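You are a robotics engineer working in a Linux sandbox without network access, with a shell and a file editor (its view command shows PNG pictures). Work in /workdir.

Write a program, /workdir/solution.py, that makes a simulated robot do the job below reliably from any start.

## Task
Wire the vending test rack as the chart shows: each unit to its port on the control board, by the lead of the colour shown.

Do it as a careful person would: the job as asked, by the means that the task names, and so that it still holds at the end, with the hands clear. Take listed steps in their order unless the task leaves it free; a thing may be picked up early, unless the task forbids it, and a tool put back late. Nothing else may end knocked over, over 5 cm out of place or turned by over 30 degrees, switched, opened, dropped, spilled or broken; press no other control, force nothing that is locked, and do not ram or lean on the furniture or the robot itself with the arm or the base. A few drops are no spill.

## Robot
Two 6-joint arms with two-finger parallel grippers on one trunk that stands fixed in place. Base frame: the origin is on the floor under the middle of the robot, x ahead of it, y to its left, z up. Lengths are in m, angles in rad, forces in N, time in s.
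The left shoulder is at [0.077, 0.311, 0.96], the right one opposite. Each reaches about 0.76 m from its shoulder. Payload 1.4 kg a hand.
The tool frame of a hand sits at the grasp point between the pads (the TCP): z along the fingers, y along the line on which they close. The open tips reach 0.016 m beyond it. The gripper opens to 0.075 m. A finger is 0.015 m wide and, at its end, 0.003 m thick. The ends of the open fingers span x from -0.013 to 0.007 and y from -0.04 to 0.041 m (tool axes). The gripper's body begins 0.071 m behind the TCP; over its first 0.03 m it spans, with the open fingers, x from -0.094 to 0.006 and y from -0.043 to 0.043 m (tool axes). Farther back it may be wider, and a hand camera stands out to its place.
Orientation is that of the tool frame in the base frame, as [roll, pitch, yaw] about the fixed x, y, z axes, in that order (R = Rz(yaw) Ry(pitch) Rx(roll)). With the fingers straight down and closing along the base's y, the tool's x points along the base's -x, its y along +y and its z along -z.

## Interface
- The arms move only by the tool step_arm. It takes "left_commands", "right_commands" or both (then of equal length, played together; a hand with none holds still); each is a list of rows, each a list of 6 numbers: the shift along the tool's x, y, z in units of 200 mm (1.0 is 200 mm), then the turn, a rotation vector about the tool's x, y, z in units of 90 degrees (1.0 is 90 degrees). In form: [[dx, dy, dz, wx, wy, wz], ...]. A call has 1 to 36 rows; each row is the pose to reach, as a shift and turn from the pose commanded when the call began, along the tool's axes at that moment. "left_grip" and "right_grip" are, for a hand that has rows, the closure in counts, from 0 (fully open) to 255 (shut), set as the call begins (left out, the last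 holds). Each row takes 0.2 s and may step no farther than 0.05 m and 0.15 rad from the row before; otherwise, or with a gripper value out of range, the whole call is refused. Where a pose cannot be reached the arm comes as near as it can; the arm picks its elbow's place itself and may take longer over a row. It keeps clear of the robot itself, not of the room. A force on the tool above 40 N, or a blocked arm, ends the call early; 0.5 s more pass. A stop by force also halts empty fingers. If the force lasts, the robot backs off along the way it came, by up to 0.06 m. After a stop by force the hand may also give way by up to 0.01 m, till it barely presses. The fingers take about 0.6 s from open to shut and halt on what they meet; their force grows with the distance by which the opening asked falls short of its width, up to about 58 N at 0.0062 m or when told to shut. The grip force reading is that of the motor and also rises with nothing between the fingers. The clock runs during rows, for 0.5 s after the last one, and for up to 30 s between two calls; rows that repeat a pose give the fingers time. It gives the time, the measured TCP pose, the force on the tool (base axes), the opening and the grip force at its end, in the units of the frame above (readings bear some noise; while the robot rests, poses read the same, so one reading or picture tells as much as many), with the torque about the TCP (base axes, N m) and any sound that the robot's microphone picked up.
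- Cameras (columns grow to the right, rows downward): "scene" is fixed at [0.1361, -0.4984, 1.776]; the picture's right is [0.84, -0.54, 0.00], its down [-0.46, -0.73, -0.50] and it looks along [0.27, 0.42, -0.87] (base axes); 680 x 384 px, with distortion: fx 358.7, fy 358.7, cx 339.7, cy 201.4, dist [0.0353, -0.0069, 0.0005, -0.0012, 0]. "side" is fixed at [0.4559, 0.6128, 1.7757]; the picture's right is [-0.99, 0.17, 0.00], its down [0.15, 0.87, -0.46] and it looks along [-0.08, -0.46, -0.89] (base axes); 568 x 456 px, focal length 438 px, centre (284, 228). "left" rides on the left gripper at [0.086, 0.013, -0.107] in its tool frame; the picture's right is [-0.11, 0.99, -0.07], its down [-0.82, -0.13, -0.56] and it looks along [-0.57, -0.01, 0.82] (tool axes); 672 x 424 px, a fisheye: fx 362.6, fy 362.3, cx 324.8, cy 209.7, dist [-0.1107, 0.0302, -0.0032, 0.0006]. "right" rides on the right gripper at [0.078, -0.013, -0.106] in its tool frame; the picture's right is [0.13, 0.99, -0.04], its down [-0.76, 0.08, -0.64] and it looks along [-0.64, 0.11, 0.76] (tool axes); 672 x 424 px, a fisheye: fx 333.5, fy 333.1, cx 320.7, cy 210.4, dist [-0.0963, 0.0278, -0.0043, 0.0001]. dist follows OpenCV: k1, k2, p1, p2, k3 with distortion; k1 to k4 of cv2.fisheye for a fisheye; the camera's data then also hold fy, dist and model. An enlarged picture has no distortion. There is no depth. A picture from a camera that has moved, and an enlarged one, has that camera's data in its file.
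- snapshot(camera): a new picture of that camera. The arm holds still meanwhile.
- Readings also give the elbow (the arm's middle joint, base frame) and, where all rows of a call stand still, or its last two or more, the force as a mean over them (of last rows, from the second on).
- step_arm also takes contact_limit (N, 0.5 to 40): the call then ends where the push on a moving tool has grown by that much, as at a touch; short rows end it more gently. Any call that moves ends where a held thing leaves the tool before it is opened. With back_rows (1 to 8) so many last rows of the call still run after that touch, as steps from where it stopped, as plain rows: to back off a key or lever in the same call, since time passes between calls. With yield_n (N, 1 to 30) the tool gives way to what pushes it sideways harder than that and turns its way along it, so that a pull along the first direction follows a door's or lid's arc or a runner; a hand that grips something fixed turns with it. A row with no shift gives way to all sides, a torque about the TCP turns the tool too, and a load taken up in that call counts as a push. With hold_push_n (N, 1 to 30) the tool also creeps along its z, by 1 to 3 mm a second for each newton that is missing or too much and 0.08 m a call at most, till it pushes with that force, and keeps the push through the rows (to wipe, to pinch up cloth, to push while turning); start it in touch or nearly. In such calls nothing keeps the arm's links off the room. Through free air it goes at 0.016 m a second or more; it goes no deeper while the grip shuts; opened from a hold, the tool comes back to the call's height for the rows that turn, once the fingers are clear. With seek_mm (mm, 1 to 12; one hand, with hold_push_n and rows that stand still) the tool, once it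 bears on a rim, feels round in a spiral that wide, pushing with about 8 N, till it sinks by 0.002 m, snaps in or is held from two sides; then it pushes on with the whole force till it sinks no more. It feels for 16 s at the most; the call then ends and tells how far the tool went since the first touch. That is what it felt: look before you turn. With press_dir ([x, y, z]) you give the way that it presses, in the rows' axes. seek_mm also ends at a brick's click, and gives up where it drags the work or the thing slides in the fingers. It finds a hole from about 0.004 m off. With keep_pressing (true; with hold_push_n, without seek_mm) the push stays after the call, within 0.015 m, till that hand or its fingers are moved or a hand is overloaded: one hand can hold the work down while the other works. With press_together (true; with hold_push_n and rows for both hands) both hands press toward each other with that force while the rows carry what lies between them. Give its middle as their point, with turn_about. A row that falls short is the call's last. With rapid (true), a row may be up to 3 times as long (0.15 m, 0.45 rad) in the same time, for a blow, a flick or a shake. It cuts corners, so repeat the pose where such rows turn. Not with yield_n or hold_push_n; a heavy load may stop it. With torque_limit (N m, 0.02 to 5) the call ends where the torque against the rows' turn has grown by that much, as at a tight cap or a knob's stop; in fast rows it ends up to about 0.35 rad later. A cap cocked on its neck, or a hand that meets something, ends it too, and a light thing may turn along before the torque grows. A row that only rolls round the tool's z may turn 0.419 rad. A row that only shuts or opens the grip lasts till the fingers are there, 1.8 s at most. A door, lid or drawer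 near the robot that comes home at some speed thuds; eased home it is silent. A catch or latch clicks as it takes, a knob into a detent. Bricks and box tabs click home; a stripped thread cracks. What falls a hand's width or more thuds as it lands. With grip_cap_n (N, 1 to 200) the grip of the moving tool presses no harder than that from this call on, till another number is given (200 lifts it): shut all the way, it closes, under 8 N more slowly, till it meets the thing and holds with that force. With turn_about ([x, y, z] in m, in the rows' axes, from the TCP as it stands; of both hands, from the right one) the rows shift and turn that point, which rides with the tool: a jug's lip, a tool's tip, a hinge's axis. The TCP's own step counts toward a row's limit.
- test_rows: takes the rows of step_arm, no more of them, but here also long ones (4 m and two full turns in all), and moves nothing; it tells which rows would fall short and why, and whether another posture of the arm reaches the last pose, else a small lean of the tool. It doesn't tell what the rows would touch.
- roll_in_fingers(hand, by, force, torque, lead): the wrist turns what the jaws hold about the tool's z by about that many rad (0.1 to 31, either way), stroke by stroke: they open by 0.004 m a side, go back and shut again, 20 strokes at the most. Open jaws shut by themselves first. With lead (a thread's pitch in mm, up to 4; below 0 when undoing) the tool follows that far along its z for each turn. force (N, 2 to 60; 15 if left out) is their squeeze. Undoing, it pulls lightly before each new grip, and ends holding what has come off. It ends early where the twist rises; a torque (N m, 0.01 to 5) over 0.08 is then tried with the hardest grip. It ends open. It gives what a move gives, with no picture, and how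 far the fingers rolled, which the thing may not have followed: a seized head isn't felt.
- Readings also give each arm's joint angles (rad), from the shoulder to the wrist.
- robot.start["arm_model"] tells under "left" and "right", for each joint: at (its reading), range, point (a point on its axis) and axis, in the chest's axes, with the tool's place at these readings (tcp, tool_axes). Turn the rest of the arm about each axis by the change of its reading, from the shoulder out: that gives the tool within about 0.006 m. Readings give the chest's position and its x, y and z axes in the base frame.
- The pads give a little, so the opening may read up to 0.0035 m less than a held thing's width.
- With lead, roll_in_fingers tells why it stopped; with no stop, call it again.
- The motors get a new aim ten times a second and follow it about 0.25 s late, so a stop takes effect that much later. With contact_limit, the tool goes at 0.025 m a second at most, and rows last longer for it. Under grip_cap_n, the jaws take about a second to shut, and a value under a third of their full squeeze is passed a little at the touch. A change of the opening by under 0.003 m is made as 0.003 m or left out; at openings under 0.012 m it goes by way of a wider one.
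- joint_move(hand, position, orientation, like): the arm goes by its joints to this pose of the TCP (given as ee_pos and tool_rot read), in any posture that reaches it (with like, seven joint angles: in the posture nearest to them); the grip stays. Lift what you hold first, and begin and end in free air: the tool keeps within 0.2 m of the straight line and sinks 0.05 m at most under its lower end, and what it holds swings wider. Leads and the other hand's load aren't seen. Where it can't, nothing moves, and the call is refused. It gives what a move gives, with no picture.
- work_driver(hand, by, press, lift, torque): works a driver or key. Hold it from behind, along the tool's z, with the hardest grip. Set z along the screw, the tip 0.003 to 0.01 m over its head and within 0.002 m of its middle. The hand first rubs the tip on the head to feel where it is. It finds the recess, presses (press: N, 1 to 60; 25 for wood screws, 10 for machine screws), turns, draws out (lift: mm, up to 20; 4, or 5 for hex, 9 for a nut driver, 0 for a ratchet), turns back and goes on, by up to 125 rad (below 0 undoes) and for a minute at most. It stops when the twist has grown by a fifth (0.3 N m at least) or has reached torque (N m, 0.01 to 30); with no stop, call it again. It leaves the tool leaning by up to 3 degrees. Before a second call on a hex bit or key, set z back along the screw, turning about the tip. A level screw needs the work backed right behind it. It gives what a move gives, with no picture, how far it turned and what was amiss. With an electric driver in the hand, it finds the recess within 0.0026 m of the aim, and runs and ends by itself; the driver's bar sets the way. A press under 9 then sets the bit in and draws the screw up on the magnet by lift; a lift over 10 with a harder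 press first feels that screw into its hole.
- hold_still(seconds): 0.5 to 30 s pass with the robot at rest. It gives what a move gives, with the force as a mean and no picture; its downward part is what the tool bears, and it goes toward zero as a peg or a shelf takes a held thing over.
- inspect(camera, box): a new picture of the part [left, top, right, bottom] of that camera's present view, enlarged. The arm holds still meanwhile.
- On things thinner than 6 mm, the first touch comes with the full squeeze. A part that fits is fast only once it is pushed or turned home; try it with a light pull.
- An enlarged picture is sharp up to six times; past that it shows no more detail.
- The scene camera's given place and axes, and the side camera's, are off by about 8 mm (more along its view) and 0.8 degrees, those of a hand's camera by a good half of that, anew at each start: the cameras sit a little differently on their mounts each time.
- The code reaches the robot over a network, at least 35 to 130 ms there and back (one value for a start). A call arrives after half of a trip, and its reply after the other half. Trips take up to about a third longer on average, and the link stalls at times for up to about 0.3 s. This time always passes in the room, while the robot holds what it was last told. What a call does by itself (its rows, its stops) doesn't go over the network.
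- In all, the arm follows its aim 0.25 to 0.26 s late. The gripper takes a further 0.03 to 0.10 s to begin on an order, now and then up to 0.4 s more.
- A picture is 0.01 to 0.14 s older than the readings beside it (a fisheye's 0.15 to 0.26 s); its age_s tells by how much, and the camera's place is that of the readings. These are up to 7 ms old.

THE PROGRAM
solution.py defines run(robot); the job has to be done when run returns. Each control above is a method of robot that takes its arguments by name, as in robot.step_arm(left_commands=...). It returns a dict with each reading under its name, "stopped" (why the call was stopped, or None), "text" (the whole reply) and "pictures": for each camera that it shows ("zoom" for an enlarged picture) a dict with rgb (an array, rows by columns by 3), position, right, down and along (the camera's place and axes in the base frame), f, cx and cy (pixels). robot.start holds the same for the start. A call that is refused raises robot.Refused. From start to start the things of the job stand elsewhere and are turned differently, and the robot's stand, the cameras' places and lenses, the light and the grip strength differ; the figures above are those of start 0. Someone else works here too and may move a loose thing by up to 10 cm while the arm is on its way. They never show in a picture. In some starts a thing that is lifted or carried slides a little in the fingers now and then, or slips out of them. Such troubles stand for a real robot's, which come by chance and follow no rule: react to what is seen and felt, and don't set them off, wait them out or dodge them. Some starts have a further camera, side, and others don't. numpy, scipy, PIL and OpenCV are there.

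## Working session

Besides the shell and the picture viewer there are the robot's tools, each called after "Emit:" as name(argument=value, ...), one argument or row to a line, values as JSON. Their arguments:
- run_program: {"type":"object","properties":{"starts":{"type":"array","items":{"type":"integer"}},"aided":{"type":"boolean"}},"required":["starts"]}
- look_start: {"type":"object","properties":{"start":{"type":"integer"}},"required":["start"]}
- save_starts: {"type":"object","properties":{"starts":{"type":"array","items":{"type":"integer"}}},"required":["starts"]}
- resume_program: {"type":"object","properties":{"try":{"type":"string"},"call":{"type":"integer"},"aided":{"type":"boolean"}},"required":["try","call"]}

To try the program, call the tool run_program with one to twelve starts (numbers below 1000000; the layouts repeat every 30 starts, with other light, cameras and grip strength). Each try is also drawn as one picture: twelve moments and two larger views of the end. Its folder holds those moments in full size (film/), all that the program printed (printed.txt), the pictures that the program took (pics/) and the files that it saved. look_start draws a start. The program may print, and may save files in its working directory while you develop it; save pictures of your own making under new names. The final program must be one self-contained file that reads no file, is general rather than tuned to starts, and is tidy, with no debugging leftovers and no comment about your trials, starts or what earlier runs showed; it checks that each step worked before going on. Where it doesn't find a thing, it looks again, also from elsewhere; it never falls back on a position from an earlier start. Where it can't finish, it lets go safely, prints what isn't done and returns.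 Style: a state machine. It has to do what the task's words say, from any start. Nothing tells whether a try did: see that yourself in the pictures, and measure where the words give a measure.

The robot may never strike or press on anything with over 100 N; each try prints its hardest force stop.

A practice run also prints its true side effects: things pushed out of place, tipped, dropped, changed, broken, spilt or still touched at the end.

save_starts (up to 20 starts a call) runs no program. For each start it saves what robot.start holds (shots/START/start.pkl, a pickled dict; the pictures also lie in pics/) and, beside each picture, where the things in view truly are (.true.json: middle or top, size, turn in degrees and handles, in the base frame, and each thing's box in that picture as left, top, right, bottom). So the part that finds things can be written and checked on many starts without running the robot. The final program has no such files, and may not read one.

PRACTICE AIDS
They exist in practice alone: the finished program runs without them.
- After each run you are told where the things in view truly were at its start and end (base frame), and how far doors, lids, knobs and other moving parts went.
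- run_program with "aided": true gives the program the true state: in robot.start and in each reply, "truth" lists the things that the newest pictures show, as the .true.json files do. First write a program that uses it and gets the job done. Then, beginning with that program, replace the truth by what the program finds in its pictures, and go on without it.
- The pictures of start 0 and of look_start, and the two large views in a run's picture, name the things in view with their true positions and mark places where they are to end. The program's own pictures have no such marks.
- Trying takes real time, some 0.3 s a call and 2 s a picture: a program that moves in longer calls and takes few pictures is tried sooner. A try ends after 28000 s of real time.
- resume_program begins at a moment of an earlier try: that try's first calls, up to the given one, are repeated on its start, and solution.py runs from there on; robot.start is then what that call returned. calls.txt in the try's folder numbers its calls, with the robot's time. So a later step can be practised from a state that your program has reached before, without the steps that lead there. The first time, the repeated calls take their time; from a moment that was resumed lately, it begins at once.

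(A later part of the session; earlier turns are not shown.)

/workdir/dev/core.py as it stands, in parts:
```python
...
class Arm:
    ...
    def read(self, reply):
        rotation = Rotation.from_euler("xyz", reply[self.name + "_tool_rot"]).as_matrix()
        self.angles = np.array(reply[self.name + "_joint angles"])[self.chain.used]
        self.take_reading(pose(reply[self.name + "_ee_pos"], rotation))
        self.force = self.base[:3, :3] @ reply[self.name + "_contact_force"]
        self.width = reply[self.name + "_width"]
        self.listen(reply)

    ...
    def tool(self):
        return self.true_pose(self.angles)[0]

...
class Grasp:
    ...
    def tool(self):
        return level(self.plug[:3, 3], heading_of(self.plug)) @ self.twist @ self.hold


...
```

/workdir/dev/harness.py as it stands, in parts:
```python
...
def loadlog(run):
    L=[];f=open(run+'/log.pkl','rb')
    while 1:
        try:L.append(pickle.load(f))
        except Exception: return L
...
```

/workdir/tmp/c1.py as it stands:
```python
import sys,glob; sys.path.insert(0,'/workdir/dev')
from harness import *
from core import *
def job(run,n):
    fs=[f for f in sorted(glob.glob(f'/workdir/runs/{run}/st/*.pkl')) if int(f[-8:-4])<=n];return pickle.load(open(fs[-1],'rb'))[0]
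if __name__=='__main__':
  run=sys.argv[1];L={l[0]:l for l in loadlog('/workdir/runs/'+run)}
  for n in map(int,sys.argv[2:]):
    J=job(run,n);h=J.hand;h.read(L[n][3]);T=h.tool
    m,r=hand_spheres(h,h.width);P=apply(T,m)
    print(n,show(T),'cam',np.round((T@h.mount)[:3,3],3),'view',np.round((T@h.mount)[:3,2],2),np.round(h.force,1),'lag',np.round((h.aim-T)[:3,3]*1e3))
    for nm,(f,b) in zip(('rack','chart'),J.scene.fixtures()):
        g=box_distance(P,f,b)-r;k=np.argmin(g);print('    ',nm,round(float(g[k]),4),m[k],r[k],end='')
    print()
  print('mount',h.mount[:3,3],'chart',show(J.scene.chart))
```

```bash
cd /workdir; cat dev/p5_arm.py dev/p6_scene.py
```

```text
# ---------------------------------------------------------------------------------------------- the arms

OPEN = 0.075
JOINT_GIVE = np.array([0, 0.04, 0.025, 0.02, 0, 0])
STIFFNESS = np.array([80.0, 80.0, 80.0, 10.0, 10.0, 10.0])
CAMERA_FIELD = np.array([0.85, 0.62])
FINGERTIPS = np.array([[0.004, -0.039, 0.016], [0.004, 0.039, 0.016]])


class Chain:
    """Forward and inverse kinematics of one arm, for many poses at once."""

    def __init__(self, model, chest):
        self.used = [k for k, axis in enumerate(model["axis"]) if norm(np.array(axis)) > 0.5]
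        self.rest = np.array(model["at"])[self.used]
        self.low, self.high = np.array(model["range"])[self.used].T
        self.points = apply(chest, np.array(model["point"])[self.used])
        self.axes = unit(np.array(model["axis"])[self.used]) @ chest[:3, :3].T
        self.tool = chest @ pose(model["tcp"], Rotation.from_matrix(np.array(model["tool_axes"]).T).as_matrix())

    def forward(self, angles):
        """Tool poses, joint places and joint axes for rows of joint angles."""
        R, shift = np.tile(np.eye(3), (len(angles), 1, 1)), np.zeros((len(angles), 3))
        places, axes = [], []
        for point, axis, turn in zip(self.points, self.axes, (angles - self.rest).T):
            places.append(R @ point + shift)
            axes.append(R @ axis)
            K = np.cross(np.eye(3), axis)
            R = R @ (np.eye(3) + np.sin(turn)[:, None, None] * K + (1 - np.cos(turn))[:, None, None] * (K @ K))
            shift = places[-1] - R @ point
        tools = np.tile(np.eye(4), (len(angles), 1, 1))
        tools[:, :3, :3], tools[:, :3, 3] = R, shift
        return tools @ self.tool, np.stack(places, 1), np.stack(axes, 1)

    def sag(self, angles):
        """How far each joint gives under the hand's weight."""
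        tools, places, axes = self.forward(angles)
        weight_at = (places[:, -1] + tools[:, :3, 3]) / 2
        return (np.cross(weight_at[:, None] - places, -UP) * axes).sum(2) * JOINT_GIVE

    def solve(self, targets, margin=0.0, near=None):
        """Joint angles for tool poses, and whether each is reached with the elbow bent and off the limits."""
        targets = np.array(targets).reshape(-1, 4, 4)
        upper_arm, forearm = unit(np.diff(self.points[1:4], axis=0))
        low, high = self.low + margin, self.high - margin
        low[2] = self.rest[2] - np.arccos(upper_arm @ forearm) + max(0.03, 0.1 + 3 * margin)
        angles = np.broadcast_to(np.clip(self.rest if near is None else near, low, high), (len(targets), 6))
        for _ in range(40):
            tools, places, axes = self.forward(angles)
            shift = targets[:, :3, 3] - tools[:, :3, 3]
            turn = rotvec(targets[:, :3, :3] @ tools[:, :3, :3].transpose(0, 2, 1))
            error = np.concatenate([shift, 0.25 * turn], 1)
            Jt = np.concatenate([np.cross(axes, tools[:, None, :3, 3] - places), 0.25 * axes], 2)
            damping = (1e-5 + 0.02 * norm(error))[:, None, None] * np.eye(6)
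            for _ in range(2):
                step = np.linalg.solve(Jt @ Jt.transpose(0, 2, 1) + damping, Jt @ error[..., None])[..., 0]
                Jt[np.where(step < 0, angles <= low, angles >= high)] = 0
            angles = np.clip(angles + step * np.minimum(1, 0.5 / (norm(step) + 1e-9))[:, None], low, high)
            if norm(step).max() < 2e-5:
                break
        return angles, norm(error) < 1e-3


def picture_pose(picture):
    axes = np.array([picture["right"], picture["down"], picture["along"]], float).T
    return pose(picture["position"], Rotation.from_matrix(axes).as_matrix())


class Arm:
    """One arm with its camera. All poses that go in and out are the hand's true ones, in the rack's frame.

    They differ from the readings by the joints' offsets and sag; the offsets and the rack's place are learnt
    from sights of the rack.
    """

    def __init__(self, robot, name):
        self.robot, self.name = robot, name
        self.side = 1 if name == "left" else -1
        start = robot.start
        self.chain = Chain(start["arm_model"][name], pose(start["chest position"], np.array(start["chest axes"]).T))
        self.base, self.offsets, self.snaps = np.eye(4), np.zeros(6), 0
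        self.read(start)
        self.command = self.angles.copy()
        self.lens = {key: value for key, value in start["pictures"][name].items() if key != "rgb"}
        self.given_mount = inv(self.reading) @ picture_pose(self.lens)
        self.mount = self.given_mount.copy()

    def read(self, reply):
        rotation = Rotation.from_euler("xyz", reply[self.name + "_tool_rot"]).as_matrix()
        self.angles = np.array(reply[self.name + "_joint angles"])[self.chain.used]
        self.take_reading(pose(reply[self.name + "_ee_pos"], rotation))
        self.force = self.base[:3, :3] @ reply[self.name + "_contact_force"]
        self.width = reply[self.name + "_width"]
        self.listen(reply)

    def listen(self, reply):
        self.snaps += "snap" in (reply.get("heard") or "")

    def take_reading(self, reading):
        self.reading = reading
        self.angles = self.chain.solve(reading, -0.2, self.angles)[0][0]

    def true_pose(self, angles):
        angles = np.atleast_2d(angles)
        return self.base @ self.chain.forward(angles + self.offsets + self.chain.sag(angles))[0]

    def solve(self, poses, margin=0.03):
        """The motor angles that put the hand at each pose, and whether the arm can take them."""
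        true_angles, reached = self.chain.solve(inv(self.base) @ np.array(poses), -0.1)
        angles = true_angles - self.offsets
        angles -= self.chain.sag(angles - self.chain.sag(angles))
        allowed, within = self.chain.solve(self.chain.forward(angles)[0], margin, angles + 1e-3)
        return allowed, reached & within

    @property
    def tool(self):
        return self.true_pose(self.angles)[0]

    @property
    def aim(self):
        return self.true_pose(self.command)[0]

    @property
    def lag(self):
        return norm((self.aim - self.tool)[:3, 3])

    @property
    def shoulder(self):
        return apply(self.base, self.chain.points[1])

    def anchor(self, rack):
        """Takes up a sight of the rack at this pose, so that the hand is placed rightly against it."""
        tool = self.tool
        place = apply(inv(rack), tool[:3, 3])
        self.base = level(place, -heading_of(rack)) @ pose(-tool[:3, 3]) @ self.base

    def calibrate(self, sights):
        """Fits the rack's place and the joints' offsets to pairs of motor angles and camera poses."""
        angles, cameras = (np.array(column) for column in zip(*sights))
        rough = cameras[0] @ inv(self.chain.forward(angles[:1])[0][0] @ self.mount)
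        mount = self.mount
        spread = np.r_[0.004, 0.004, 1e-4, 0.01, 0.01, 0.06, 0.06, 0.06, [0.001] * 3, [0.008] * 3]

        def misfit(x):
            self.base = level(x[:3], x[3]) @ pose(rotation=rot([x[4], x[5], 0]))
            self.offsets, self.mount = x[6:12], nudged(mount, x[12:18])
            errors = [np.r_[difference(T @ self.mount, camera)] for T, camera in zip(self.true_pose(angles), cameras)]
            return np.r_[(errors / np.repeat([0.0015, 0.004], 3)).ravel(), x[4:] / spread]

        fit = least_squares(misfit, np.r_[rough[:3, 3], heading_of(rough), np.zeros(14)], loss="soft_l1")
        return np.median(np.abs(misfit(fit.x))) < 2

    def centre_camera(self, views):
        """Corrects the camera's place on the hand by the open fingertips, which stay dark in all the views."""
        brightest = cv2.GaussianBlur(np.max([view.rgb.max(2) for view in views], 0), (0, 0), 0.7)
        view = View(dict(rgb=views[0].rgb, f=views[0].f, cx=views[0].centre[0], cy=views[0].centre[1]), self.mount)
        span = 0.1 * view.f
        across, ahead = np.meshgrid(np.arange(-span, span, 0.25), np.arange(-1.5 * span, span, 0.25))
        tips = []
        for tip in FINGERTIPS:
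            pixel = view.project(tip)
            forward = unit(pixel - view.project(tip + [0, 0.003 * np.sign(tip[1]), -0.02]))
            grid = pixel + ahead[..., None] * forward + across[..., None] * [-forward[1], forward[0]]
            patch = sample(brightest, grid)
            dark, light = np.percentile(patch, [2, 60])
            labels, count = ndimage.label(patch < 0.55 * dark + 0.45 * light)
            if not count:
                return False
            finger = labels == 1 + np.argmax(np.bincount(labels.ravel())[1:])
            tips.append(grid[finger & (ahead > ahead[finger].max() - 0.005 * view.f)].mean(0))
        fit = least_squares(lambda shift: (view.project(FINGERTIPS - shift) - tips).ravel(), np.zeros(3))
        if norm(fit.x) > 0.016 or norm(fit.fun) > 0.012 * view.f:
            return False
        self.mount = shifted(self.mount, fit.x)
        return True

    def within_reach(self, T):
        """This pose, drawn toward the shoulder as far as it takes to reach it."""
        inward = unit((self.shoulder - T[:3, 3]) * [1, 1, 0])
        poses = [shifted(T, inward * shift) for shift in np.arange(0, 0.25, 0.01)]
        return poses[np.argmax(self.solve(poses)[1])]

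    def drive(self, path, width=None, **options):
        """Runs through motor angles, with a row for each or more. Gives why the robot stopped early, or None."""
        if width is not None:
            options[self.name + "_grip"] = int(round(255 * (1 - width / OPEN)))
        path = np.array([self.command, *path])
        poses = self.chain.forward(path)[0]
        path = np.concatenate([np.linspace(path[k], path[k + 1], 1 + len(between(*poses[k:k + 2], 0.045, 0.14)))[1:]
                               for k in range(len(path) - 1)])
        for first in range(0, len(path), 36):
            part = path[first:first + 36]
            steps = inv(self.chain.forward(self.command[None])[0][0]) @ self.chain.forward(part)[0]
            rows = [[*map(float, T[:3, 3] / 0.2), *map(float, rotvec(T[:3, :3]) / (np.pi / 2))] for T in steps]
            reply = self.robot.step_arm(**{self.name + "_commands": rows}, **options)
            self.read(reply)
            self.command = part[-1]
            if reply["stopped"]:
                self.command = self.angles.copy()
                return reply["stopped"]
        return None

    def move(self, *waypoints, step=0.04, rest=0, **options):
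        """Goes along straight lines through the waypoints and stands for rest rows."""
        poses = route([self.aim, *waypoints], step)
        return self.drive(self.solve(poses + poses[-1:] * rest, 0.01)[0], **options)

    def grip(self, width):
        self.drive([self.command] * 3, width=width)

    def correct(self, target, step=0.015):
        """Goes to a pose close by, allowing for how far friction leaves the hand from its aim."""
        shift, turn = difference(self.tool, self.aim)
        share = 1 / max(1, norm(shift) / 0.008, norm(turn) / 0.04)
        self.move(pose(target[:3, 3] + share * shift, rot(share * turn) @ target[:3, :3]), step=step, rest=1)

    def settle(self, target, within):
        """Corrects till the hand rests this near to a pose. False if something holds it back."""
        for _ in range(3):
            self.correct(target)
            if norm((target - self.tool)[:3, 3]) < within or self.lag > 0.014:
                break
        return norm((target - self.tool)[:3, 3]) < within + 0.005

    def loaded(self, target, point, force):
        """The motor angles at which the soft joints hold the hand at a pose while a point of it exerts a force."""
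        angles = self.solve([target], 0.01)[0][0]
        _, places, axes = self.chain.forward((angles + self.offsets)[None])
        leverage = np.cross(axes[0], apply(inv(self.base), point) - places[0]) @ self.base[:3, :3].T
        return angles + leverage @ force / STIFFNESS

    def look(self, target, half_width):
        """A picture round a point; half_width is the tangent of half the angle that it spans."""
        local = apply(inv(self.tool @ self.mount), target)
        wanted = local[:2] / max(local[2], 1e-3)
        middle = np.clip(wanted, -CAMERA_FIELD, CAMERA_FIELD)
        off = norm(unit(np.r_[wanted, 1]) - unit(np.r_[middle, 1]))
        return self.picture(middle, max(half_width, min(half_width + off, 0.7)))

    def picture(self, middle, half_width):
        lens = self.lens
        K = np.array([[lens["f"], 0, lens["cx"]], [0, lens.get("fy", lens["f"]), lens["cy"]], [0, 0, 1]])
        ends = np.add(middle, [[[-half_width, 0], [half_width, 0]]])
        (left, row_a), (right, row_b) = cv2.fisheye.distortPoints(ends, K, np.array(lens["dist"], float))[0]
        row = int(np.clip((row_a + row_b) / 2, 8, 415))
        left = int(np.clip(left, 0, 640))
        box = [left, row - 8, int(np.clip(right, left + 24, 672)), row + 8]
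        reply = self.robot.inspect(camera=self.name, box=box)
        picture = reply["pictures"]["zoom"]
        self.listen(reply)
        self.take_reading(picture_pose(picture) @ inv(self.given_mount))
        return View(picture, self.tool @ self.mount)


# ---------------------------------------------------------------------------------------------- room for the hand

FINGER_PROFILE = np.array([[-0.094, -0.070], [-0.094, -0.061], [-0.077, -0.057], [-0.057, -0.047], [-0.040, -0.033],
                           [-0.023, -0.015], [-0.013, 0], [0, 0.016], [0.006, 0.016], [0.006, 0], [0.006, -0.02],
                           [0.006, -0.045], [0.006, -0.070]])


def hand_spheres(arm, width):
    """Middles (in the tool's frame) and radii of spheres that stand for fingers, gripper body and camera."""
    profile = np.concatenate([FINGER_PROFILE, (FINGER_PROFILE[1:] + FINGER_PROFILE[:-1]) / 2])
    fingers = [[x, sign * (width / 2 + np.interp(-z, [-0.016, 0, 0.06], [0.003, 0.006, 0.025])), z, 0]
               for x, z in profile for sign in (-1, 1)]
    body = itertools.product((-0.072, -0.044, -0.016), (-0.022, 0.022), (-0.093, -0.125), [0.024])
    wrist = [[-0.044, 0, z, 0.04] for z in (-0.16, -0.2, -0.24)] + [[-0.135, 0, -0.17, 0.055]]
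    camera = np.linspace([*apply(arm.mount, [0, 0, -0.02]), 0.024], [0, 0, -0.13, 0.012], 5)
    spheres = np.array([*fingers, *body, *wrist, *camera])
    return spheres[:, :3], spheres[:, 3]


def box_distance(points, frame, boxes):
    """The distance from each point to the nearest of these boxes (below zero: inside it)."""
    local = apply(inv(frame), points).astype(np.float32)
    nearest = np.inf
    for low, high in boxes.astype(np.float32):
        out = np.maximum(low - local, local - high)
        nearest = np.minimum(nearest, norm(np.maximum(out, 0)) + np.minimum(out.max(-1), 0))
    return nearest


def seat(socket):
    """The pose of a plug that is home in this socket."""
    return pose([-BODY_HALF, SOCKETS[socket], SOCKET_HEIGHT])


class Scene:
    """What is known of the things round the rack."""

    def __init__(self):
        self.chart = None
        self.table_middle, self.table_radius = np.zeros(3), np.inf
        self.loose = {colour: [] for colour in INKS}
        self.filled = set()

    def fixtures(self):
        chart = [] if self.chart is None else [(self.chart, CHART_SHEET)]
        return [(np.eye(4), RACK_PARTS), *chart, *[(seat(socket), PLUG_BOX) for socket in self.filled]]

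    def others(self, plug):
        return [other for plugs in self.loose.values() for other in plugs if other is not plug]

    def inside_edge(self, places):
        return self.table_radius - norm((places - self.table_middle)[..., :2])

    def hidden(self, view, places):
        """Which places are off the table, or behind the rack or the chart as this camera sees them."""
        hidden = self.inside_edge(places) < 0
        for frame, boxes in self.fixtures():
            local = apply(inv(frame), places)[:, None]
            sight = apply(inv(frame), view.camera[:3, 3]) - local
            crossings = (boxes.transpose(1, 0, 2)[:, None] - local) / np.where(sight == 0, 1e-9, sight)
            hidden |= (np.maximum(crossings.min(0).max(-1), 0) < np.minimum(crossings.max(0).min(-1), 1)).any(1)
        return hidden

    def room(self, arm, poses, width, plugs=()):
        """The gap between the hand, at each of these poses, and the rack, the chart and the plugs."""
        middles, radii = hand_spheres(arm, width)
        poses = np.asarray(poses)
        points = middles @ poses[:, :3, :3].transpose(0, 2, 1) + poses[:, None, :3, 3]
        things = self.fixtures() + [(plug, PLUG_BOX) for plug in plugs]
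        gaps = [box_distance(points, *thing) for thing in things] + [points[..., 2] + 0.02 * (radii == 0)]
        return (np.min(gaps, 0) - radii).min(1)

    def carry_over(self, change):
        """Moves all that is known into the frame of a rack that stands elsewhere."""
        self.chart = None if self.chart is None else change @ self.chart
        self.table_middle = apply(change, self.table_middle)
        self.loose = {colour: [change @ plug for plug in plugs] for colour, plugs in self.loose.items()}
```

```bash
cd /workdir; cat dev/dbg.py dev/exp9.py tmp/sum.py tmp/lag.py; cat dev/ed.py dev/build.sh
```

```text
from harness import *
import core,functools,traceback
from core import *
from exp import true_rack,true_plugs
def fmt(x):
    if isinstance(x,np.ndarray) and x.shape==(4,4): return show(x)
    if isinstance(x,(tuple,list)): return '('+', '.join(map(fmt,x))+')'
    if isinstance(x,(float,np.floating)): return '%.2f'%x
    if isinstance(x,Grasp): return f'twist {show(x.twist)[10:]} hold {show(x.hold)} open {x.opening:.3f} plug {show(x.plug)}'
    return str(x)
def spy(cls,name,extra=lambda s,*a:''):
    f=getattr(cls,name)
    @functools.wraps(f)
    def g(s,*a,**k):
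        r=f(s,*a,**k);print('     ',name,fmt(r),extra(s,*a));return r
    setattr(cls,name,g)
spy(Hand,'confirm');spy(Hand,'plan_grasp');spy(Hand,'in_socket');spy(Hand,'measure_hold',lambda s,*a:f'w {s.width} {fmt(s.hold)}')
spy(Arm,'centre_camera',lambda s,*a:np.round((s.mount-s.given_mount)[:3,3]*1e3,1));spy(Arm,'calibrate',lambda s,*a:fmt(inv(s.base)))
spy(Job,'sight_rack',lambda s:'' if s.hand.hold is None else f'tip {np.round((apply(s.hand.held,s.lead.shape.tip)-(seat(s.socket)[:3,3]*[0,1,1] if s.socket else 0))*1e3,1)} {fmt(s.hand.held)}')
spy(Hand,'press',lambda s,p,f,*a:f'F {f} {'snap'*s.snaps} read {np.round(s.force,1)} enc {fmt(s.held)} w {s.width}')
_d=Arm.drive
def drive(s,*a,**k):
    r=_d(s,*a,**k)
    if r or s.robot.last.get('heard'): print('      !!',s.name,r,s.robot.last.get('heard'),fmt(s.tool),np.round(s.force,1))
    fr=sys._getframe(1)
    if fr.f_code.co_name in('tip_rack','tug'):print('      ',fr.f_code.co_name,fr.f_locals['force'],np.round(s.tool[:3,3]*1e3,1),'lag %.3f'%s.lag,np.round(s.force),s.width)
    return r
spy(Hand,'pull',lambda s,*a:np.round(s.tool[:3,3]*1e3));spy(Arm,'settle',lambda s,T,w:np.round((s.tool-T)[:3,3]*1e3,1))
Arm.drive=drive
def save(job,state):
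    os.makedirs('st',exist_ok=True);robot=job.hands[0].robot
    for h in job.hands:h.robot=None
    pickle.dump((job,state.__name__),open(f'st/{robot.n:04d}.pkl','wb'))
    for h in job.hands:h.robot=robot
def loop(job,state,stop=lambda job,state:False):
    robot=job.hands[0].robot;t0=time.time();last=-1
    while state and not stop(job,state):
        tr=''
        if robot.rack and job.lead: tr=fmt(true_plugs(robot.truth,job.lead.colour,true_rack([robot.rack])))
        print(f'[{robot.n}] t={robot.clock:.0f} rt={time.time()-t0:.0f}',state.__name__.upper(),job.lead and job.lead.colour,job.socket,tr if state.__name__ in('plan','enter','choose_lead','check','drag','put_back') else '')
        if robot.n!=last: save(job,state)
        last=robot.n
        try: state=state()
        except Exception: traceback.print_exc(file=sys.stdout);break
    print('END',sorted(job.scene.filled),len(job.scene.filled))
def run(robot,stop=lambda job,state:False):
    sys.stdout=open('out.txt','w',1)
    job=Job(Proxy(robot));loop(job,job.calibrate,stop)
def patch(job):
    if not hasattr(job,'latched'):
        job.latched=set(job.scene.filled);job.repushes=dict.fromkeys(SOCKETS,0)
        for h in job.hands:h.snaps=0;h.failed_grasps=[]
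    for h in job.hands:h.__dict__.setdefault('hook',None)
    return job
def restore(robot,run,n):
    sys.stdout=open('out.txt','w',1)
    job,name=pickle.load(open(f'/workdir/runs/{run}/st/{n:04d}.pkl','rb'));robot=Proxy(robot,n)
    for h in job.hands:h.robot=robot
    return patch(job),getattr(job,name,None)
from dbg import *
import dbg
def rk(robot): r=robot.rack; return r and (r['centre'],r['yaw'],r.get('tilt'))
def after(name):
    f=getattr(Hand,name)
    def g(s):
        r=f(s);o=s.robot.snapshot(camera='scene');s.look([.05,s.tool[1,3],.1],.9);print('   RACK after',name,r,rk(s.robot));return r
    setattr(Hand,name,g)
for n in('tip_rack','lower_rack','tug'):after(n)
def run(robot):
    sys.stdout=open('out.txt','w',1)
    job=Job(Proxy(robot));loop(job,job.calibrate,lambda j,s:s.__name__=='choose_lead');print('   RACK',rk(job.hand.robot))
    for lead in job.leads:lead.picks=99
    for lead in job.leads[2:4]:
        lead.picks=PICKS_PER_LEAD-4;last=[]
        loop(job,job.choose_lead,lambda j,s:last.append(s.__name__) or s.__name__ in('land','finish','carry'))
        if last[-1]=='land':
            print('FREE',lead.colour);h=job.hand;h.look([.12,h.side*.4,0],.8)
            h.move(h.within_reach(level([.14,h.side*.42,.012],0)@hold_at(35*DEG)),step=.025);h.let_go(.05*UP)
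        lead.picks=99
    save(job,job.choose_lead)
import sys,re,glob
ab=dict(CHOOSE_LEAD='',LOCATE='l',PLAN='',PICK='P',CARRY='c',ALIGN='a',ENTER='e',PUSH='u',CHECK='R',DRAG='D',PUT_BACK='T',BACK_OUT='b',REGRIP='G',HOIST='H',LAY_DOWN='L',RECOVER='X')
for p in sys.argv[1:]:
  for d in sorted(glob.glob(f'/workdir/runs/{p}*'),key=lambda d:int(d.split('start')[1])):
    o='';col=None;last=''
    for l in open(d+'/out.txt'):
        m=re.match(r'\[(\d+)\] t=(\d+) rt=(\d+) (\w+) (\w+) (\w+)',l)
        if m:
            if m[4]=='LOCATE' and m[5]!=col: col=m[5];o+=f'\n    {col}@{m[1]}:'
            o+=(' ' if m[4]=='LOCATE' else '')+ab.get(m[4],f'<{m[4].lower()}>' if col else '');last=m[0]
            if m[4]=='CHECK':o+=f'({m[6][:2]},{F})' if F else '';F=''
        elif 'press' in l:
            if 'snap' in l:F=re.search(r' F (\S+)',l)[1]
        elif '!!' in l and ' None ' not in l:o+='!'
        elif 'plan_grasp None' in l:o+='-'
        elif 'measure_hold False' in l:o+='?'
        elif 'in_socket None' in l:o+='0'
        elif 'sight_rack False' in l:o+='#'
        elif 'centre_camera False' in l:o+=' nocentre'
        elif l.startswith('END') or 'Error' in l or 'Refused' in l:o+='\n    '+l.strip()[-70:]
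        if m and m[4] in('ENTER','REGRIP'):F='-'
    print(d.split('/')[-1],last,o)
import sys; sys.path.insert(0,'/workdir/tmp')
from c1 import *
def track(run,a,b):
    n0=max(int(f[-8:-4]) for f in glob.glob(f'/workdir/runs/{run}/st/*.pkl') if int(f[-8:-4])<=a);J=job(run,a)
    for h in J.hands:h.snaps=0
    for n,name,k,o,dt in loadlog('/workdir/runs/'+run):
        if n0<n<=b and name=='step_arm':
            h=J.hands['right_commands' in k];r=np.array(k[h.name+'_commands'][-1])
            C=h.chain.forward(h.command[None])[0][0]@pose(r[:3]*.2,rot(r[3:]*np.pi/2));h.read(o);q0=h.command
            h.command=h.angles.copy() if o['stopped'] else h.chain.solve(C,-.2,h.angles)[0][0]
            yield n,J,h,k,q0
if __name__=='__main__':
  for n,J,h,k,q0 in track(sys.argv[1],int(sys.argv[2]),int(sys.argv[3])):
    print(n,h.name[0],len(k[h.name+'_commands']),np.round(h.tool[:3,3]*1e3,1),'lag',np.round((h.aim-h.tool)[:3,3]*1e3,1),np.round((h.command-h.angles)*1e3).astype(int),'dq',np.round((h.command-q0)*1e3).astype(int),np.round(h.force),h.width,'room %.3f'%J.scene.room(h,[h.tool],h.width)[0])
import re
def sub(f,a,b):
    f='/workdir/dev/'+f;s=open(f).read();assert s.count(a)==1,(f,a,s.count(a));open(f,'w').write(s.replace(a,b))
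def subf(f,name,new):
    f='/workdir/dev/'+f;new=new.strip('\n');indent=re.match(' *',new)[0]
    s=open(f).read();m=re.search(rf'^{indent}def {name}\(.*?(?=\n\n{indent}(def |@|class )|\n\n\n|\Z)',s,re.S|re.M);assert m,name
    open(f,'w').write(s[:m.start()]+new+s[m.end():])
cd /workdir/dev; cat p[0-9]_*.py > core.py
```

```bash
cd /workdir; for s in 8 3; do echo == $s; grep -v -e sight_rack -e confirm runs/027_start$s/out.txt | cut -c1-170; done
```

```text
== 8
[0] t=0 rt=0 CALIBRATE None None 
      calibrate True [439.1  35.5 742.6] rpy[-0.  -0.   3.1]
      centre_camera True [-3.1 -2.9  7.8]
      calibrate True [440.6  27.  739.8] rpy[ 0.  -0.  -0.8]
      calibrate True [445.3  31.  738.3] rpy[-0.   0.   0.9]
      centre_camera True [-9.9 -2.1  8.8]
      calibrate True [458.9  23.9 736.8] rpy[ 0.   0.1 -0.7]
[26] t=34 rt=42 STUDY_CHART None None 
[28] t=37 rt=46 SURVEY None None 
END [] 0
   RACK ([0.504, 0.02, 0.805], -91.0, 1)
[41] t=54 rt=0 CHOOSE_LEAD None None 
[41] t=54 rt=0 LOCATE yellow None 
[43] t=59 rt=5 PLAN yellow None ([244.6 313.4   7. ] rpy[  0.   0. -20.], [220.7 247.    7. ] rpy[  0.   0. -20.])
      plan_grasp (twist  rpy[  0.   0. -24.] hold [-10.3   0.   11. ] rpy[180.  40. 180.] open 0.040 plug [221.2 249.    5. ] rpy[  3.2   1.4 -18.4], [-13.  67.  45.] rpy
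[43] t=59 rt=5 PICK yellow B 
      settle True [ 1.4 -0.7  3.8]
      settle True [-0.  -0.1  1.2]
[50] t=68 rt=14 HOIST yellow B 
      pull False [188. 261.  83.]
[52] t=70 rt=18 FREE yellow B 
       tip_rack 7.0 [  95.2 -145.2  100.8] lag 0.049 [ 8. -0.  1.] 0.012
       tip_rack 7.0 [  95.  -145.2  100.8] lag 0.052 [ 4. -1. -1.] 0.012
       tip_rack 8.0 [  94.7 -145.2  101.1] lag 0.059 [12.  1.  0.] 0.012
       tip_rack 9.0 [  94.5 -145.3  101.1] lag 0.066 [ 9. -0. -1.] 0.012
       tip_rack 10.0 [  94.2 -145.3  101.4] lag 0.073 [13.  1. -3.] 0.012
       tip_rack 11.0 [  94.  -145.5  101.5] lag 0.080 [20.  3. -2.] 0.012
       tip_rack 12.0 [  93.2 -145.3  101.4] lag 0.087 [16.  1. -1.] 0.012
       tip_rack 13.0 [  92.9 -145.2  101.5] lag 0.094 [20.  1. -1.] 0.012
       tip_rack 14.0 [  91.  -145.2  102. ] lag 0.099 [17.  1.  0.] 0.012
       tip_rack 15.0 [  85.7 -145.5  106.1] lag 0.103 [20.  2.  1.] 0.012
       tip_rack 15.0 [  80.  -145.5  109.1] lag 0.103 [15. -0.  2.] 0.012
   RACK after tip_rack None ([0.496, 0.02, 0.809], -91.0, 7)
      pull True [163. 448.  52.]
      pull True [ 98. 412. 408.]
   RACK after lower_rack None ([0.504, 0.02, 0.805], -91.0, 0)
END [] 0
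FREE yellow
[93] t=121 rt=0 CHOOSE_LEAD yellow B ([ 83.5 486.7   7. ] rpy[ 0.  0. 28.], [133.7 417.5  10. ] rpy[  0. -13.  18.])
[94] t=124 rt=2 LOCATE white B 
[96] t=127 rt=5 PLAN white B ([ 239.2 -241.7    7. ] rpy[0. 0. 4.], [ 244.5 -311.7    7. ] rpy[0. 0. 4.])
      plan_grasp (twist  rpy[13.  0. 24.] hold [-10.9   0.   10.4] rpy[180.  43. 180.] open 0.036 plug [ 238.3 -241.3    7.2] rpy[-0.3 -1.   4. ], [-13.  26.  45.] rpy[0.
[96] t=127 rt=5 PICK white C 
      settle True [2.3 0.3 3.8]
      settle True [2.  0.4 0. ]
[104] t=137 rt=16 HOIST white C 
      pull False [ 195. -249.  108.]
[107] t=140 rt=24 FREE white C 
       tip_rack 7.0 [ 98.1 244.3 115. ] lag 0.049 [ 5. -0. -1.] 0.012
       tip_rack 7.0 [ 98.  244.  115.2] lag 0.053 [ 9. -0.  1.] 0.012
       tip_rack 8.0 [ 96.5 244.  115.1] lag 0.059 [-4.  0. -3.] 0.012
       tip_rack 9.0 [ 96.1 244.  115.2] lag 0.067 [-2. -0. -3.] 0.012
       tip_rack 10.0 [ 95.8 244.  115.8] lag 0.074 [ 8. -1. -3.] 0.012
       tip_rack 11.0 [ 95.7 244.  116.1] lag 0.081 [14. -1. -1.] 0.012
       tip_rack 12.0 [ 95.3 244.2 115.6] lag 0.088 [11.  1. -1.] 0.012
       tip_rack 13.0 [ 95.1 244.2 115.8] lag 0.095 [15. -1. -1.] 0.012
       tip_rack 14.0 [ 92.1 244.5 117.1] lag 0.099 [13. -2. -1.] 0.012
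       tip_rack 14.0 [ 87.  244.5 120.3] lag 0.097 [14. -0.  1.] 0.012
       tip_rack 14.0 [ 74.7 244.5 126.5] lag 0.090 [13. -1.  2.] 0.012
   RACK after tip_rack None ([0.504, 0.02, 0.805], -91.0, 0)
      pull True [ 191. -457.   51.]
      pull True [ 100. -417.  411.]
   RACK after lower_rack None ([0.504, 0.02, 0.805], -91.0, 0)
END [] 0
FREE white
== 3
[0] t=0 rt=0 CALIBRATE None None 
      calibrate True [474.7  64.9 727.5] rpy[-0.  -0.  -2.9]
      centre_camera True [ 0.3 -2.3 -0.9]
      calibrate True [470.3  67.8 730.1] rpy[-0.1  0.1 -1.6]
      calibrate True [490.1  58.6 727. ] rpy[ 0.   0.  -2.4]
      centre_camera True [-1.7  7.9 -0.7]
      calibrate True [483.4  67.9 729.5] rpy[ 0.1  0.3 -1.4]
[26] t=34 rt=41 STUDY_CHART None None 
[28] t=37 rt=45 SURVEY None None 
END [] 0
   RACK ([0.534, 0.071, 0.794], -91.0, 0)
[41] t=54 rt=0 CHOOSE_LEAD None None 
[41] t=54 rt=0 LOCATE yellow None 
[47] t=61 rt=9 PLAN yellow None ([283.8 359.1   7. ] rpy[  0.   0. -13.], [269.  290.9   7. ] rpy[  0.   0. -13.])
      plan_grasp None 
      plan_grasp None 
      plan_grasp None 
      plan_grasp None 
      plan_grasp None 
[47] t=61 rt=9 DRAG yellow None ([283.8 359.1   7. ] rpy[  0.   0. -13.], [269.  290.9   7. ] rpy[  0.   0. -13.])
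      plan_grasp (twist  rpy[0. 0. 0.] hold [-11.5   0.    9.8] rpy[180.  46. 180.] open 0.026 plug [229.4 376.1   3.5] rpy[  0.    0.  -11.6], [121.6 390.   12. ] rpy[ 0
      settle True [0.4 0.1 3.9]
      pull True [112. 390.  26.]
[59] t=79 rt=34 CHOOSE_LEAD yellow None ([244.7 420.5   7. ] rpy[ 0.  0. 17.], [266.9 292.8   7. ] rpy[  0.   0. -15.])
[59] t=79 rt=34 LOCATE yellow None 
[65] t=82 rt=40 PLAN yellow None ([244.7 420.5   7. ] rpy[ 0.  0. 17.], [266.9 292.8   7. ] rpy[  0.   0. -15.])
      plan_grasp None 
      plan_grasp None 
      plan_grasp (twist  rpy[ 13.   0. -12.] hold [-11.7   0.    9.6] rpy[180.  47. 180.] open 0.040 plug [245.  423.3   6.9] rpy[-0.6  0.6 17. ], [-70. 300.   7.] rpy[ 0
[65] t=82 rt=41 PICK yellow None 
      settle True [0.1 1.8 0.7]
      settle True [2.3 1.  2.9]
[74] t=95 rt=52 HOIST yellow None 
      pull True [-27. 358. 439.]
END [] 0
FREE yellow
[91] t=116 rt=0 CHOOSE_LEAD yellow None ([144.7 418.7   9. ] rpy[  0. -14. -35.], [-65. 345.   7.] rpy[   0.    0. -109.])
[92] t=120 rt=2 LOCATE white None 
[94] t=122 rt=5 PLAN white None ([ 137.7 -326.5    7. ] rpy[ 0.  0. -5.], [ 131.9 -396.6    7. ] rpy[ 0.  0. -5.])
      plan_grasp (twist  rpy[13.  0. 24.] hold [-10.3   0.   11. ] rpy[180.  40. 180.] open 0.036 plug [ 140.1 -328.7    2.8] rpy[ 1.1 -1.6 -4.7], [-13.  26.  45.] rpy[0.
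[94] t=122 rt=5 PICK white C 
      settle True [ 3.5 -0.3  2.9]
      settle True [0.5 0.3 1. ]
[101] t=131 rt=15 HOIST white C 
      pull False [  96. -335.   79.]
[103] t=133 rt=20 FREE white C 
       tip_rack 7.0 [ 95.9 244.6 112.8] lag 0.049 [ 1.  0. -2.] 0.012
       tip_rack 7.0 [ 95.9 244.3 113.5] lag 0.053 [10. -0. -1.] 0.012
       tip_rack 8.0 [ 95.6 244.6 113.5] lag 0.060 [11.  1. -1.] 0.012
       tip_rack 9.0 [ 95.6 245.2 113.6] lag 0.067 [13.  1. -0.] 0.012
       tip_rack 10.0 [ 95.1 245.2 113.2] lag 0.074 [ 7.  0. -3.] 0.012
       tip_rack 11.0 [ 94.6 245.4 112.8] lag 0.081 [ 2. -0. -3.] 0.012
       tip_rack 12.0 [ 94.5 245.1 113.2] lag 0.088 [13.  1. -1.] 0.012
       tip_rack 13.0 [ 93.7 246.  112.7] lag 0.094 [ 3. -2. -3.] 0.012
       tip_rack 14.0 [ 93.8 245.7 113.1] lag 0.102 [16.  0. -1.] 0.012
       tip_rack 15.0 [ 93.2 245.5 113. ] lag 0.108 [11.  0. -3.] 0.012
       tip_rack 16.0 [ 93.2 245.7 113.4] lag 0.116 [19.  1. -1.] 0.012
       tip_rack 17.0 [ 92.8 246.1 113.3] lag 0.122 [18. -1. -2.] 0.012
       tip_rack 18.0 [ 73.2 245.7 123.2] lag 0.110 [13.  0.  5.] 0.012
   RACK after tip_rack None ([0.524, 0.071, 0.8], -91.0, 9)
      pull False [  95. -396.   38.]
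      pull False [  98. -350.   86.]
       tug 5.0 [  96.2 -355.3   86.4] lag 0.041 [ 1.  1. -3.] 0.0125
       tug 6.5 [  95.2 -361.7   87. ] lag 0.050 [ 0.  2. -4.] 0.0125
       tug 8.0 [  91.6 -370.4   86.3] lag 0.062 [ 1.  2. -6.] 0.0125
       tug 9.5 [  87.8 -380.6   85.3] lag 0.070 [-1.  3. -5.] 0.0125
       tug 11.0 [  81.2 -392.6   83.9] lag 0.078 [-3.  5. -6.] 0.0125
       tug 11.0 [  72.2 -404.9   81.3] lag 0.074 [ 1.  7. -6.] 0.0125
       tug 11.0 [  60.8 -415.8   77.1] lag 0.071 [-0.  6. -4.] 0.012
       tug 11.0 [  47.5 -424.7   72.6] lag 0.066 [ 0.  7. -4.] 0.012
       tug 11.0 [  33.  -437.9   68.7] lag 0.055 [ 0.  5. -3.] 0.0118
      !! right stopped in row 3 (right hand): the held thing left the tool; the commanded pose is now the measured one None [  34.1 -488.1   74.4] rpy[ 174.2   39.  -173.
       tug 11.0 [  34.1 -488.1   74.4] lag 0.000 [ 1. -0. -0.] 0.0
   RACK after tug False ([0.534, 0.071, 0.794], -91.0, 0)
   RACK after lower_rack None ([0.534, 0.071, 0.794], -91.0, 0)
[145] t=183 rt=102 FREE white C 
      pull True [ 120. -460.   52.]
      pull True [  96. -418.  414.]
END [] 0
FREE white
```

```bash
cd /workdir; for s in 1; do echo == $s; grep -v -e sight_rack -e calibrate runs/027_start$s/out.txt | cut -c1-200; done; for s in 0 15 29; do echo == $s; grep -e RACK -e FREE -e tug -e pull -e centre_camera -e '!!' runs/027_start$s/out.txt | cut -c1-130; grep tip_rack runs/027_start$s/out.txt | tail -3; done; cat tmp/top.py
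```

```text
== 1
[0] t=0 rt=0 CALIBRATE None None 
      centre_camera True [-3.2  5.9 -3.2]
      centre_camera True [-0.7  5.8  2.8]
[26] t=34 rt=43 STUDY_CHART None None 
[28] t=37 rt=48 SURVEY None None 
END [] 0
   RACK ([0.613, 0.048, 0.801], -88.0, 0)
[41] t=54 rt=0 CHOOSE_LEAD None None 
[41] t=54 rt=0 LOCATE yellow None 
      confirm ([157.5 310.9   5.7] rpy[ 0.8  1.  24. ], 0.60) 
[44] t=59 rt=5 PLAN yellow None ([134.  371.3   7. ] rpy[ 0.  0. 24.], [161.8 307.3   7. ] rpy[ 0.  0. 24.])
      plan_grasp None 
      plan_grasp None 
      plan_grasp (twist  rpy[-13.   0.   0.] hold [-10.3   0.   11. ] rpy[180.  40. 180.] open 0.040 plug [128.6 374.4   5.7] rpy[ 1.   0.6 24.2], [-70. 300.   7.] rpy[ 0.   0.  14.3]) 
[44] t=59 rt=5 PICK yellow None 
      confirm ([127.  375.7   2.6] rpy[ 0.5 -0.2 24.5], 0.90) 
      settle True [-0.8 -1.1 -1. ]
      confirm ([125.5 373.9   1.5] rpy[ 0.6  0.1 24.6], 0.63) 
      settle True [2.6 1.5 4.2]
[53] t=70 rt=15 HOIST yellow None 
      pull True [-102.  362.  441.]
END [] 0
FREE yellow
[70] t=90 rt=0 CHOOSE_LEAD yellow None ([126.6 415.6   9. ] rpy[  0.  -8. -26.], [-99.5 389.5   7. ] rpy[   0.    0. -100.])
[71] t=94 rt=2 LOCATE white None 
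[73] t=98 rt=6 PLAN white None ([ 213.  -261.8    7. ] rpy[0. 0. 3.], [ 216.5 -332.     7. ] rpy[0. 0. 3.])
      plan_grasp None 
      plan_grasp None 
      plan_grasp None 
      plan_grasp None 
      plan_grasp None 
[73] t=98 rt=7 DRAG white None ([ 213.  -261.8    7. ] rpy[0. 0. 3.], [ 216.5 -332.     7. ] rpy[0. 0. 3.])
[73] t=98 rt=7 CHOOSE_LEAD white None ([ 213.  -261.8    7. ] rpy[0. 0. 3.], [ 216.5 -332.     7. ] rpy[0. 0. 3.])
END [] 0
== 0
      centre_camera True [-2.1  6.8  1.9]
      centre_camera True [-9.2  1.3  5.8]
   RACK ([0.5, 0.076, 0.801], -87.0, 0)
      pull True [ -6. 393. 441.]
FREE yellow
      pull False [ 209. -212.  112.]
[81] t=102 rt=39 FREE white None 
   RACK after tip_rack None ([0.499, 0.076, 0.801], -87.0, 0)
      pull False [ 236. -236.   81.]
      pull True [  94. -415.  406.]
   RACK after lower_rack None ([0.499, 0.076, 0.801], -87.0, 0)
FREE white
       tip_rack 18.0 [ 83.1 245.8 117.3] lag 0.122 [18.  1. -1.] 0.012
       tip_rack 18.0 [ 73.2 246.6 120.9] lag 0.121 [18.  1. -2.] 0.012
   RACK after tip_rack None ([0.499, 0.076, 0.801], -87.0, 0)
== 15
      centre_camera True [5.6 1.4 1. ]
      centre_camera True [-1.2  4.  -4.9]
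   RACK ([0.521, 0.058, 0.804], -83.0, 0)
      pull False [204. 277. 111.]
[55] t=72 rt=26 FREE yellow B 
   RACK after tip_rack None ([0.509, 0.056, 0.811], -83.0, 11)
      pull True [198. 459.  47.]
      pull True [105. 414. 414.]
   RACK after lower_rack None ([0.507, 0.056, 0.812], -83.0, 13)
FREE yellow
      pull True [ -38. -377.  440.]
FREE white
       tip_rack 17.0 [  83.8 -141.3  106.1] lag 0.126 [16.  0.  2.] 0.0117
       tip_rack 17.0 [  72.2 -141.2  112.8] lag 0.122 [20. -0.  3.] 0.0117
   RACK after tip_rack None ([0.509, 0.056, 0.811], -83.0, 11)
== 29
      centre_camera True [-3.2  1.6 -5.5]
      centre_camera True [0.3 2.4 0.4]
   RACK ([0.534, 0.02, 0.806], -89.0, 1)
      pull False [148. 299.  77.]
[54] t=72 rt=24 FREE yellow None 
   RACK after tip_rack None ([0.525, 0.02, 0.811], -89.0, 8)
      pull True [141. 450.  55.]
      pull True [ 92. 410. 401.]
   RACK after lower_rack None ([0.534, 0.02, 0.805], -89.0, 0)
FREE yellow
      pull True [ -16. -377.  440.]
FREE white
       tip_rack 16.0 [  84.3 -144.4  109. ] lag 0.117 [20.  1.  0.] 0.0122
       tip_rack 16.0 [  78.9 -144.8  112. ] lag 0.115 [15. -1.  2.] 0.0122
   RACK after tip_rack None ([0.525, 0.02, 0.811], -89.0, 8)
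import sys; sys.path.insert(0,'/workdir/tmp')
from mh import *
ims=[];lab=[]
for a in sys.argv[2:]:
    s,c=a.split(':');d=f'/workdir/runs/{sys.argv[1]}_start{s}';side='l' if c=='y' else 'r';col=dict(y='yellow',w='white',r='red')[c]
    fs=sorted(glob.glob(d+f'/v/*_{side}_look_out.pkl'));v=loadview(fs[2]);sg=1 if c=='y' else -1
    for f in sorted(glob.glob(d+'/v/*.pkl')):
        try:R=true_rack(pickle.load(open(f,'rb'))['truth']);break
        except IndexError:pass
    g=np.moveaxis(np.mgrid[.36:-.1:-.001,sg*.38+.2:sg*.38-.2:-.001,.002:1:1][...,0],0,-1)
    im=sample(v.rgb,v.project(g)).astype(np.uint8);P=lambda p:(int((g[0,0,1]-p[1])*1e3),int((.36-p[0])*1e3))
    cv2.rectangle(im,P([-.003,-.315]),P([.098,.315]),(0,255,0),1)
    for x in(.017,.078):cv2.circle(im,P([x,sg*.28]),9,(0,255,0),1)
    T=[]
    for t in T:cv2.circle(im,P(t[:3,3]),3,(255,0,255),-1)
    for p,q in find_plugs(v,col,SH[col],Scene().hidden)[:2]:
        for w in trace_cable(v,col,p)[::2]:cv2.circle(im,P(w),1,(0,0,255),-1)
    ims.append(im);lab.append(f'{a} face x {R[0,3]:.3f} y {R[1,3]:.3f}')
montage(ims,4,'/workdir/tmp/a.png',1,lab)
```

```bash
cd /workdir; cat > tmp/hp.py <<'E'
import sys; sys.path.insert(0,'/workdir/tmp')
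from c1 import *
run,a,b,hi=sys.argv[1],int(sys.argv[2]),int(sys.argv[3]),int(sys.argv[4])
J=job(run,a);h=J.hands[hi];o2=J.hands[1-hi]
for n,name,k,o,dt in loadlog('/workdir/runs/'+run):
    if a<n<=b and name=='step_arm':
        h.read(o);o2.read(o)
        print(n,'LR'['right_commands' in k],'t%.1f'%o['clock'],np.round(h.tool[:3,3]*1e3,1),'lean %.0f'%np.degrees(np.arcsin(h.tool[0,2])),np.round(h.force),'| other',np.round(o2.tool[:3,3]*1e3),o2.width,o.get('heard') or '')
E
python3 tmp/hp.py 027_start15 55 100 1; python3 tmp/hp.py 027_start3 115 146 0;
```

```text
56 L t73.3 [-237.1 -472.5  253.3] lean 20 [ 1. -0.  0.] | other [225. 281.  59.] 0.017 
57 R t77.3 [ 112.3 -146.5  150. ] lean 29 [-0.  0.  1.] | other [225. 281.  59.] 0.017 
58 R t79.3 [  99.4 -145.6  102.8] lean 30 [6. 1. 0.] | other [225. 281.  59.] 0.017 
59 R t80.5 [  95.9 -143.9  101.8] lean 28 [9. 1. 1.] | other [225. 281.  59.] 0.017 
60 R t81.4 [  95.6 -143.9  102. ] lean 29 [10.  1.  1.] | other [225. 281.  59.] 0.017 
61 R t82.4 [  94.4 -143.5  101.8] lean 29 [ 8. -0. -1.] | other [225. 281.  59.] 0.017 
62 R t83.4 [  94.  -143.3  101.7] lean 29 [ 5. -1. -2.] | other [225. 281.  59.] 0.017 
63 R t84.3 [  94.1 -142.9  102.3] lean 29 [16.  2.  1.] | other [225. 281.  59.] 0.017 
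64 R t85.3 [  93.6 -142.7  101.8] lean 29 [14.  1.  0.] | other [225. 281.  59.] 0.017 
65 R t86.3 [  93.2 -142.6  101.7] lean 29 [15.  0.  0.] | other [225. 281.  59.] 0.017 
66 R t87.2 [  92.6 -142.2  101.6] lean 29 [16.  1. -1.] | other [225. 281.  59.] 0.017 
67 R t88.2 [  92.4 -142.1  101.5] lean 29 [16.  0. -1.] | other [225. 281.  59.] 0.017 
68 R t89.2 [  91.5 -141.8  101.3] lean 29 [13. -1. -2.] | other [225. 281.  59.] 0.017 
69 R t90.2 [  90.3 -141.7  101.9] lean 29 [16.  0. -0.] | other [225. 281.  59.] 0.017 
70 R t91.2 [  83.8 -141.3  106.1] lean 28 [16.  0.  2.] | other [225. 281.  59.] 0.017 
71 R t92.1 [  72.2 -141.2  112.8] lean 27 [20. -0.  3.] | other [225. 281.  59.] 0.017 
74 L t93.5 [  71.5 -141.7  112.7] lean 27 [14. -1.  4.] | other [218. 329.  48.] 0.017 
75 L t94.5 [  71.5 -141.7  112.7] lean 27 [13. -2.  4.] | other [210. 373.  47.] 0.017 
76 L t95.6 [  71.6 -141.7  112.7] lean 27 [14. -0.  5.] | other [203. 417.  46.] 0.017 
77 L t96.6 [  71.4 -141.7  112.6] lean 27 [13. -0.  4.] | other [198. 459.  47.] 0.017 
78 L t97.3 [  71.6 -141.7  112.7] lean 27 [15.  0.  5.] | other [198. 458.  46.] 0.017 
79 L t98.3 [  71.4 -141.8  112.8] lean 27 [14. -1.  5.] | other [180. 444.  69.] 0.017 
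80 L t99.3 [  71.2 -141.8  112.9] lean 27 [14. -0.  6.] | other [167. 432.  97.] 0.017 
81 L t100.2 [  67.1 -141.8  114.6] lean 26 [13. -1.  5.] | other [150. 414. 125.] 0.017 
82 L t101.2 [  67.1 -141.9  114.6] lean 26 [13.  0.  5.] | other [132. 396. 151.] 0.017 
83 L t102.1 [  67.  -141.8  114.5] lean 26 [12. -0.  4.] | other [129. 398. 188.] 0.017 
84 L t103.1 [  67.  -141.9  114.5] lean 26 [12. -0.  6.] | other [126. 404. 230.] 0.017 
85 L t104.2 [  67.  -141.9  114.5] lean 26 [12.  0.  6.] | other [124. 407. 274.] 0.017 
86 L t105.1 [  66.9 -141.9  114.6] lean 26 [12. -0.  4.] | other [121. 410. 319.] 0.017 
87 L t106.1 [  66.9 -141.9  114.7] lean 26 [13. -1.  6.] | other [122. 412. 358.] 0.017 
88 L t107.1 [  66.7 -142.1  114.4] lean 26 [ 6. -2.  5.] | other [115. 414. 389.] 0.017 
89 L t108.0 [  66.7 -141.9  114.7] lean 26 [11. -1.  5.] | other [105. 414. 414.] 0.017 
90 R t112.2 [ 111.7 -145.3  107.1] lean 29 [-8. -2. -1.] | other [105. 414. 416.] 0.017 
91 R t113.4 [ 113.3 -146.5  168.4] lean 30 [-12.  -4.  -2.] | other [105. 414. 416.] 0.017 
94 R t117.1 [-240.  -475.5  255.3] lean 19 [ 0. -0. -0.] | other [105. 414. 416.] 0.017 
96 L t120.9 [-240.  -475.5  255.3] lean 19 [ 1.  0. -1.] | other [128. 418.  22.] 0.017 
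97 L t122.3 [-240.  -475.5  255.3] lean 19 [ 1.  0. -1.] | other [129. 419.  23.] 0.0311 
98 L t123.8 [-240.  -475.5  255.3] lean 19 [-0.  1. -1.] | other [129. 419.  68.] 0.0311 
99 L t126.4 [-240.  -475.5  255.3] lean 19 [ 0.  0. -1.] | other [-125.  413.  253.] 0.0311 
100 R t129.4 [ -17.  -306.6  356. ] lean 25 [-8. -0. -8.] | other [-125.  413.  253.] 0.0311 
116 L t150.2 [ 93.2 245.5 113. ] lean 17 [11.  0. -3.] | other [ 114. -334.   55.] 0.0125 
117 L t151.3 [ 93.2 245.7 113.4] lean 17 [19.  1. -1.] | other [ 114. -334.   55.] 0.0125 
118 L t152.3 [ 92.8 246.1 113.3] lean 17 [18. -1. -2.] | other [ 114. -334.   55.] 0.0125 
119 L t153.3 [ 73.2 245.7 123.2] lean 13 [13.  0.  5.] | other [ 114. -334.   55.] 0.0125 
122 R t154.9 [ 73.1 245.8 123.4] lean 13 [15.  1.  6.] | other [ 107. -371.   45.] 0.0125 
123 R t155.9 [ 73.1 245.7 123.4] lean 13 [15.  1.  4.] | other [  95. -396.   38.] 0.0125 
124 R t156.8 [ 73.  245.8 123.4] lean 13 [15.  1.  4.] | other [  89. -394.   35.] 0.0125 
125 R t157.8 [ 72.9 245.8 123.5] lean 13 [14.  0.  5.] | other [ 104. -370.   51.] 0.0125 
126 R t158.9 [ 72.8 245.8 123.5] lean 13 [16.  0.  4.] | other [ 111. -346.   67.] 0.0125 
127 R t159.9 [ 72.7 245.8 123.6] lean 13 [16. -0.  4.] | other [  98. -350.   86.] 0.0125 
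128 R t161.2 [ 72.6 245.7 123.9] lean 13 [15. -0.  5.] | other [  96. -355.   86.] 0.0125 
129 R t162.4 [ 72.5 245.7 123.9] lean 13 [16.  0.  4.] | other [  95. -362.   87.] 0.0125 
130 R t163.7 [ 72.3 245.7 124. ] lean 13 [16.  0.  5.] | other [  92. -370.   86.] 0.0125 
131 R t164.9 [ 72.3 245.6 124. ] lean 13 [15.  0.  4.] | other [  88. -381.   85.] 0.0125 
132 R t166.2 [ 72.2 245.6 124.1] lean 13 [15.  0.  5.] | other [  81. -393.   84.] 0.0125 
133 R t167.4 [ 72.2 245.5 124.2] lean 13 [15.  1.  5.] | other [  72. -405.   81.] 0.0125 
134 R t168.6 [ 72.2 245.5 124.2] lean 13 [16.  1.  5.] | other [  61. -416.   77.] 0.012 
135 R t169.9 [ 72.1 245.5 124.2] lean 13 [15.  1.  5.] | other [  48. -425.   73.] 0.012 
136 R t171.1 [ 72.  245.5 124.3] lean 13 [14.  0.  5.] | other [  33. -438.   69.] 0.0118 
137 R t172.8 [ 94.3 246.  128.7] lean 18 [-2.  0. -1.] | other [  34. -488.   74.] 0.0 
138 R t174.0 [ 92.1 245.3 128.1] lean 18 [-4.  1. -1.] | other [  35. -488.   76.] 0.0 
141 L t178.5 [201.2 245.9 193.1] lean 43 [-17.  -0.  -4.] | other [  35. -488.   77.] 0.0 
142 L t179.8 [175.9 245.  243.3] lean 44 [8. 1. 2.] | other [  35. -488.   77.] 0.0 
145 L t182.9 [-143.5  378.3  193.8] lean 47 [1. 1. 0.] | other [  35. -488.   77.] 0.0 
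146 R t185.4 [-143.7  378.6  193.8] lean 47 [ 2. -1. -1.] | other [ 117. -336.   55.] 0.0 
```

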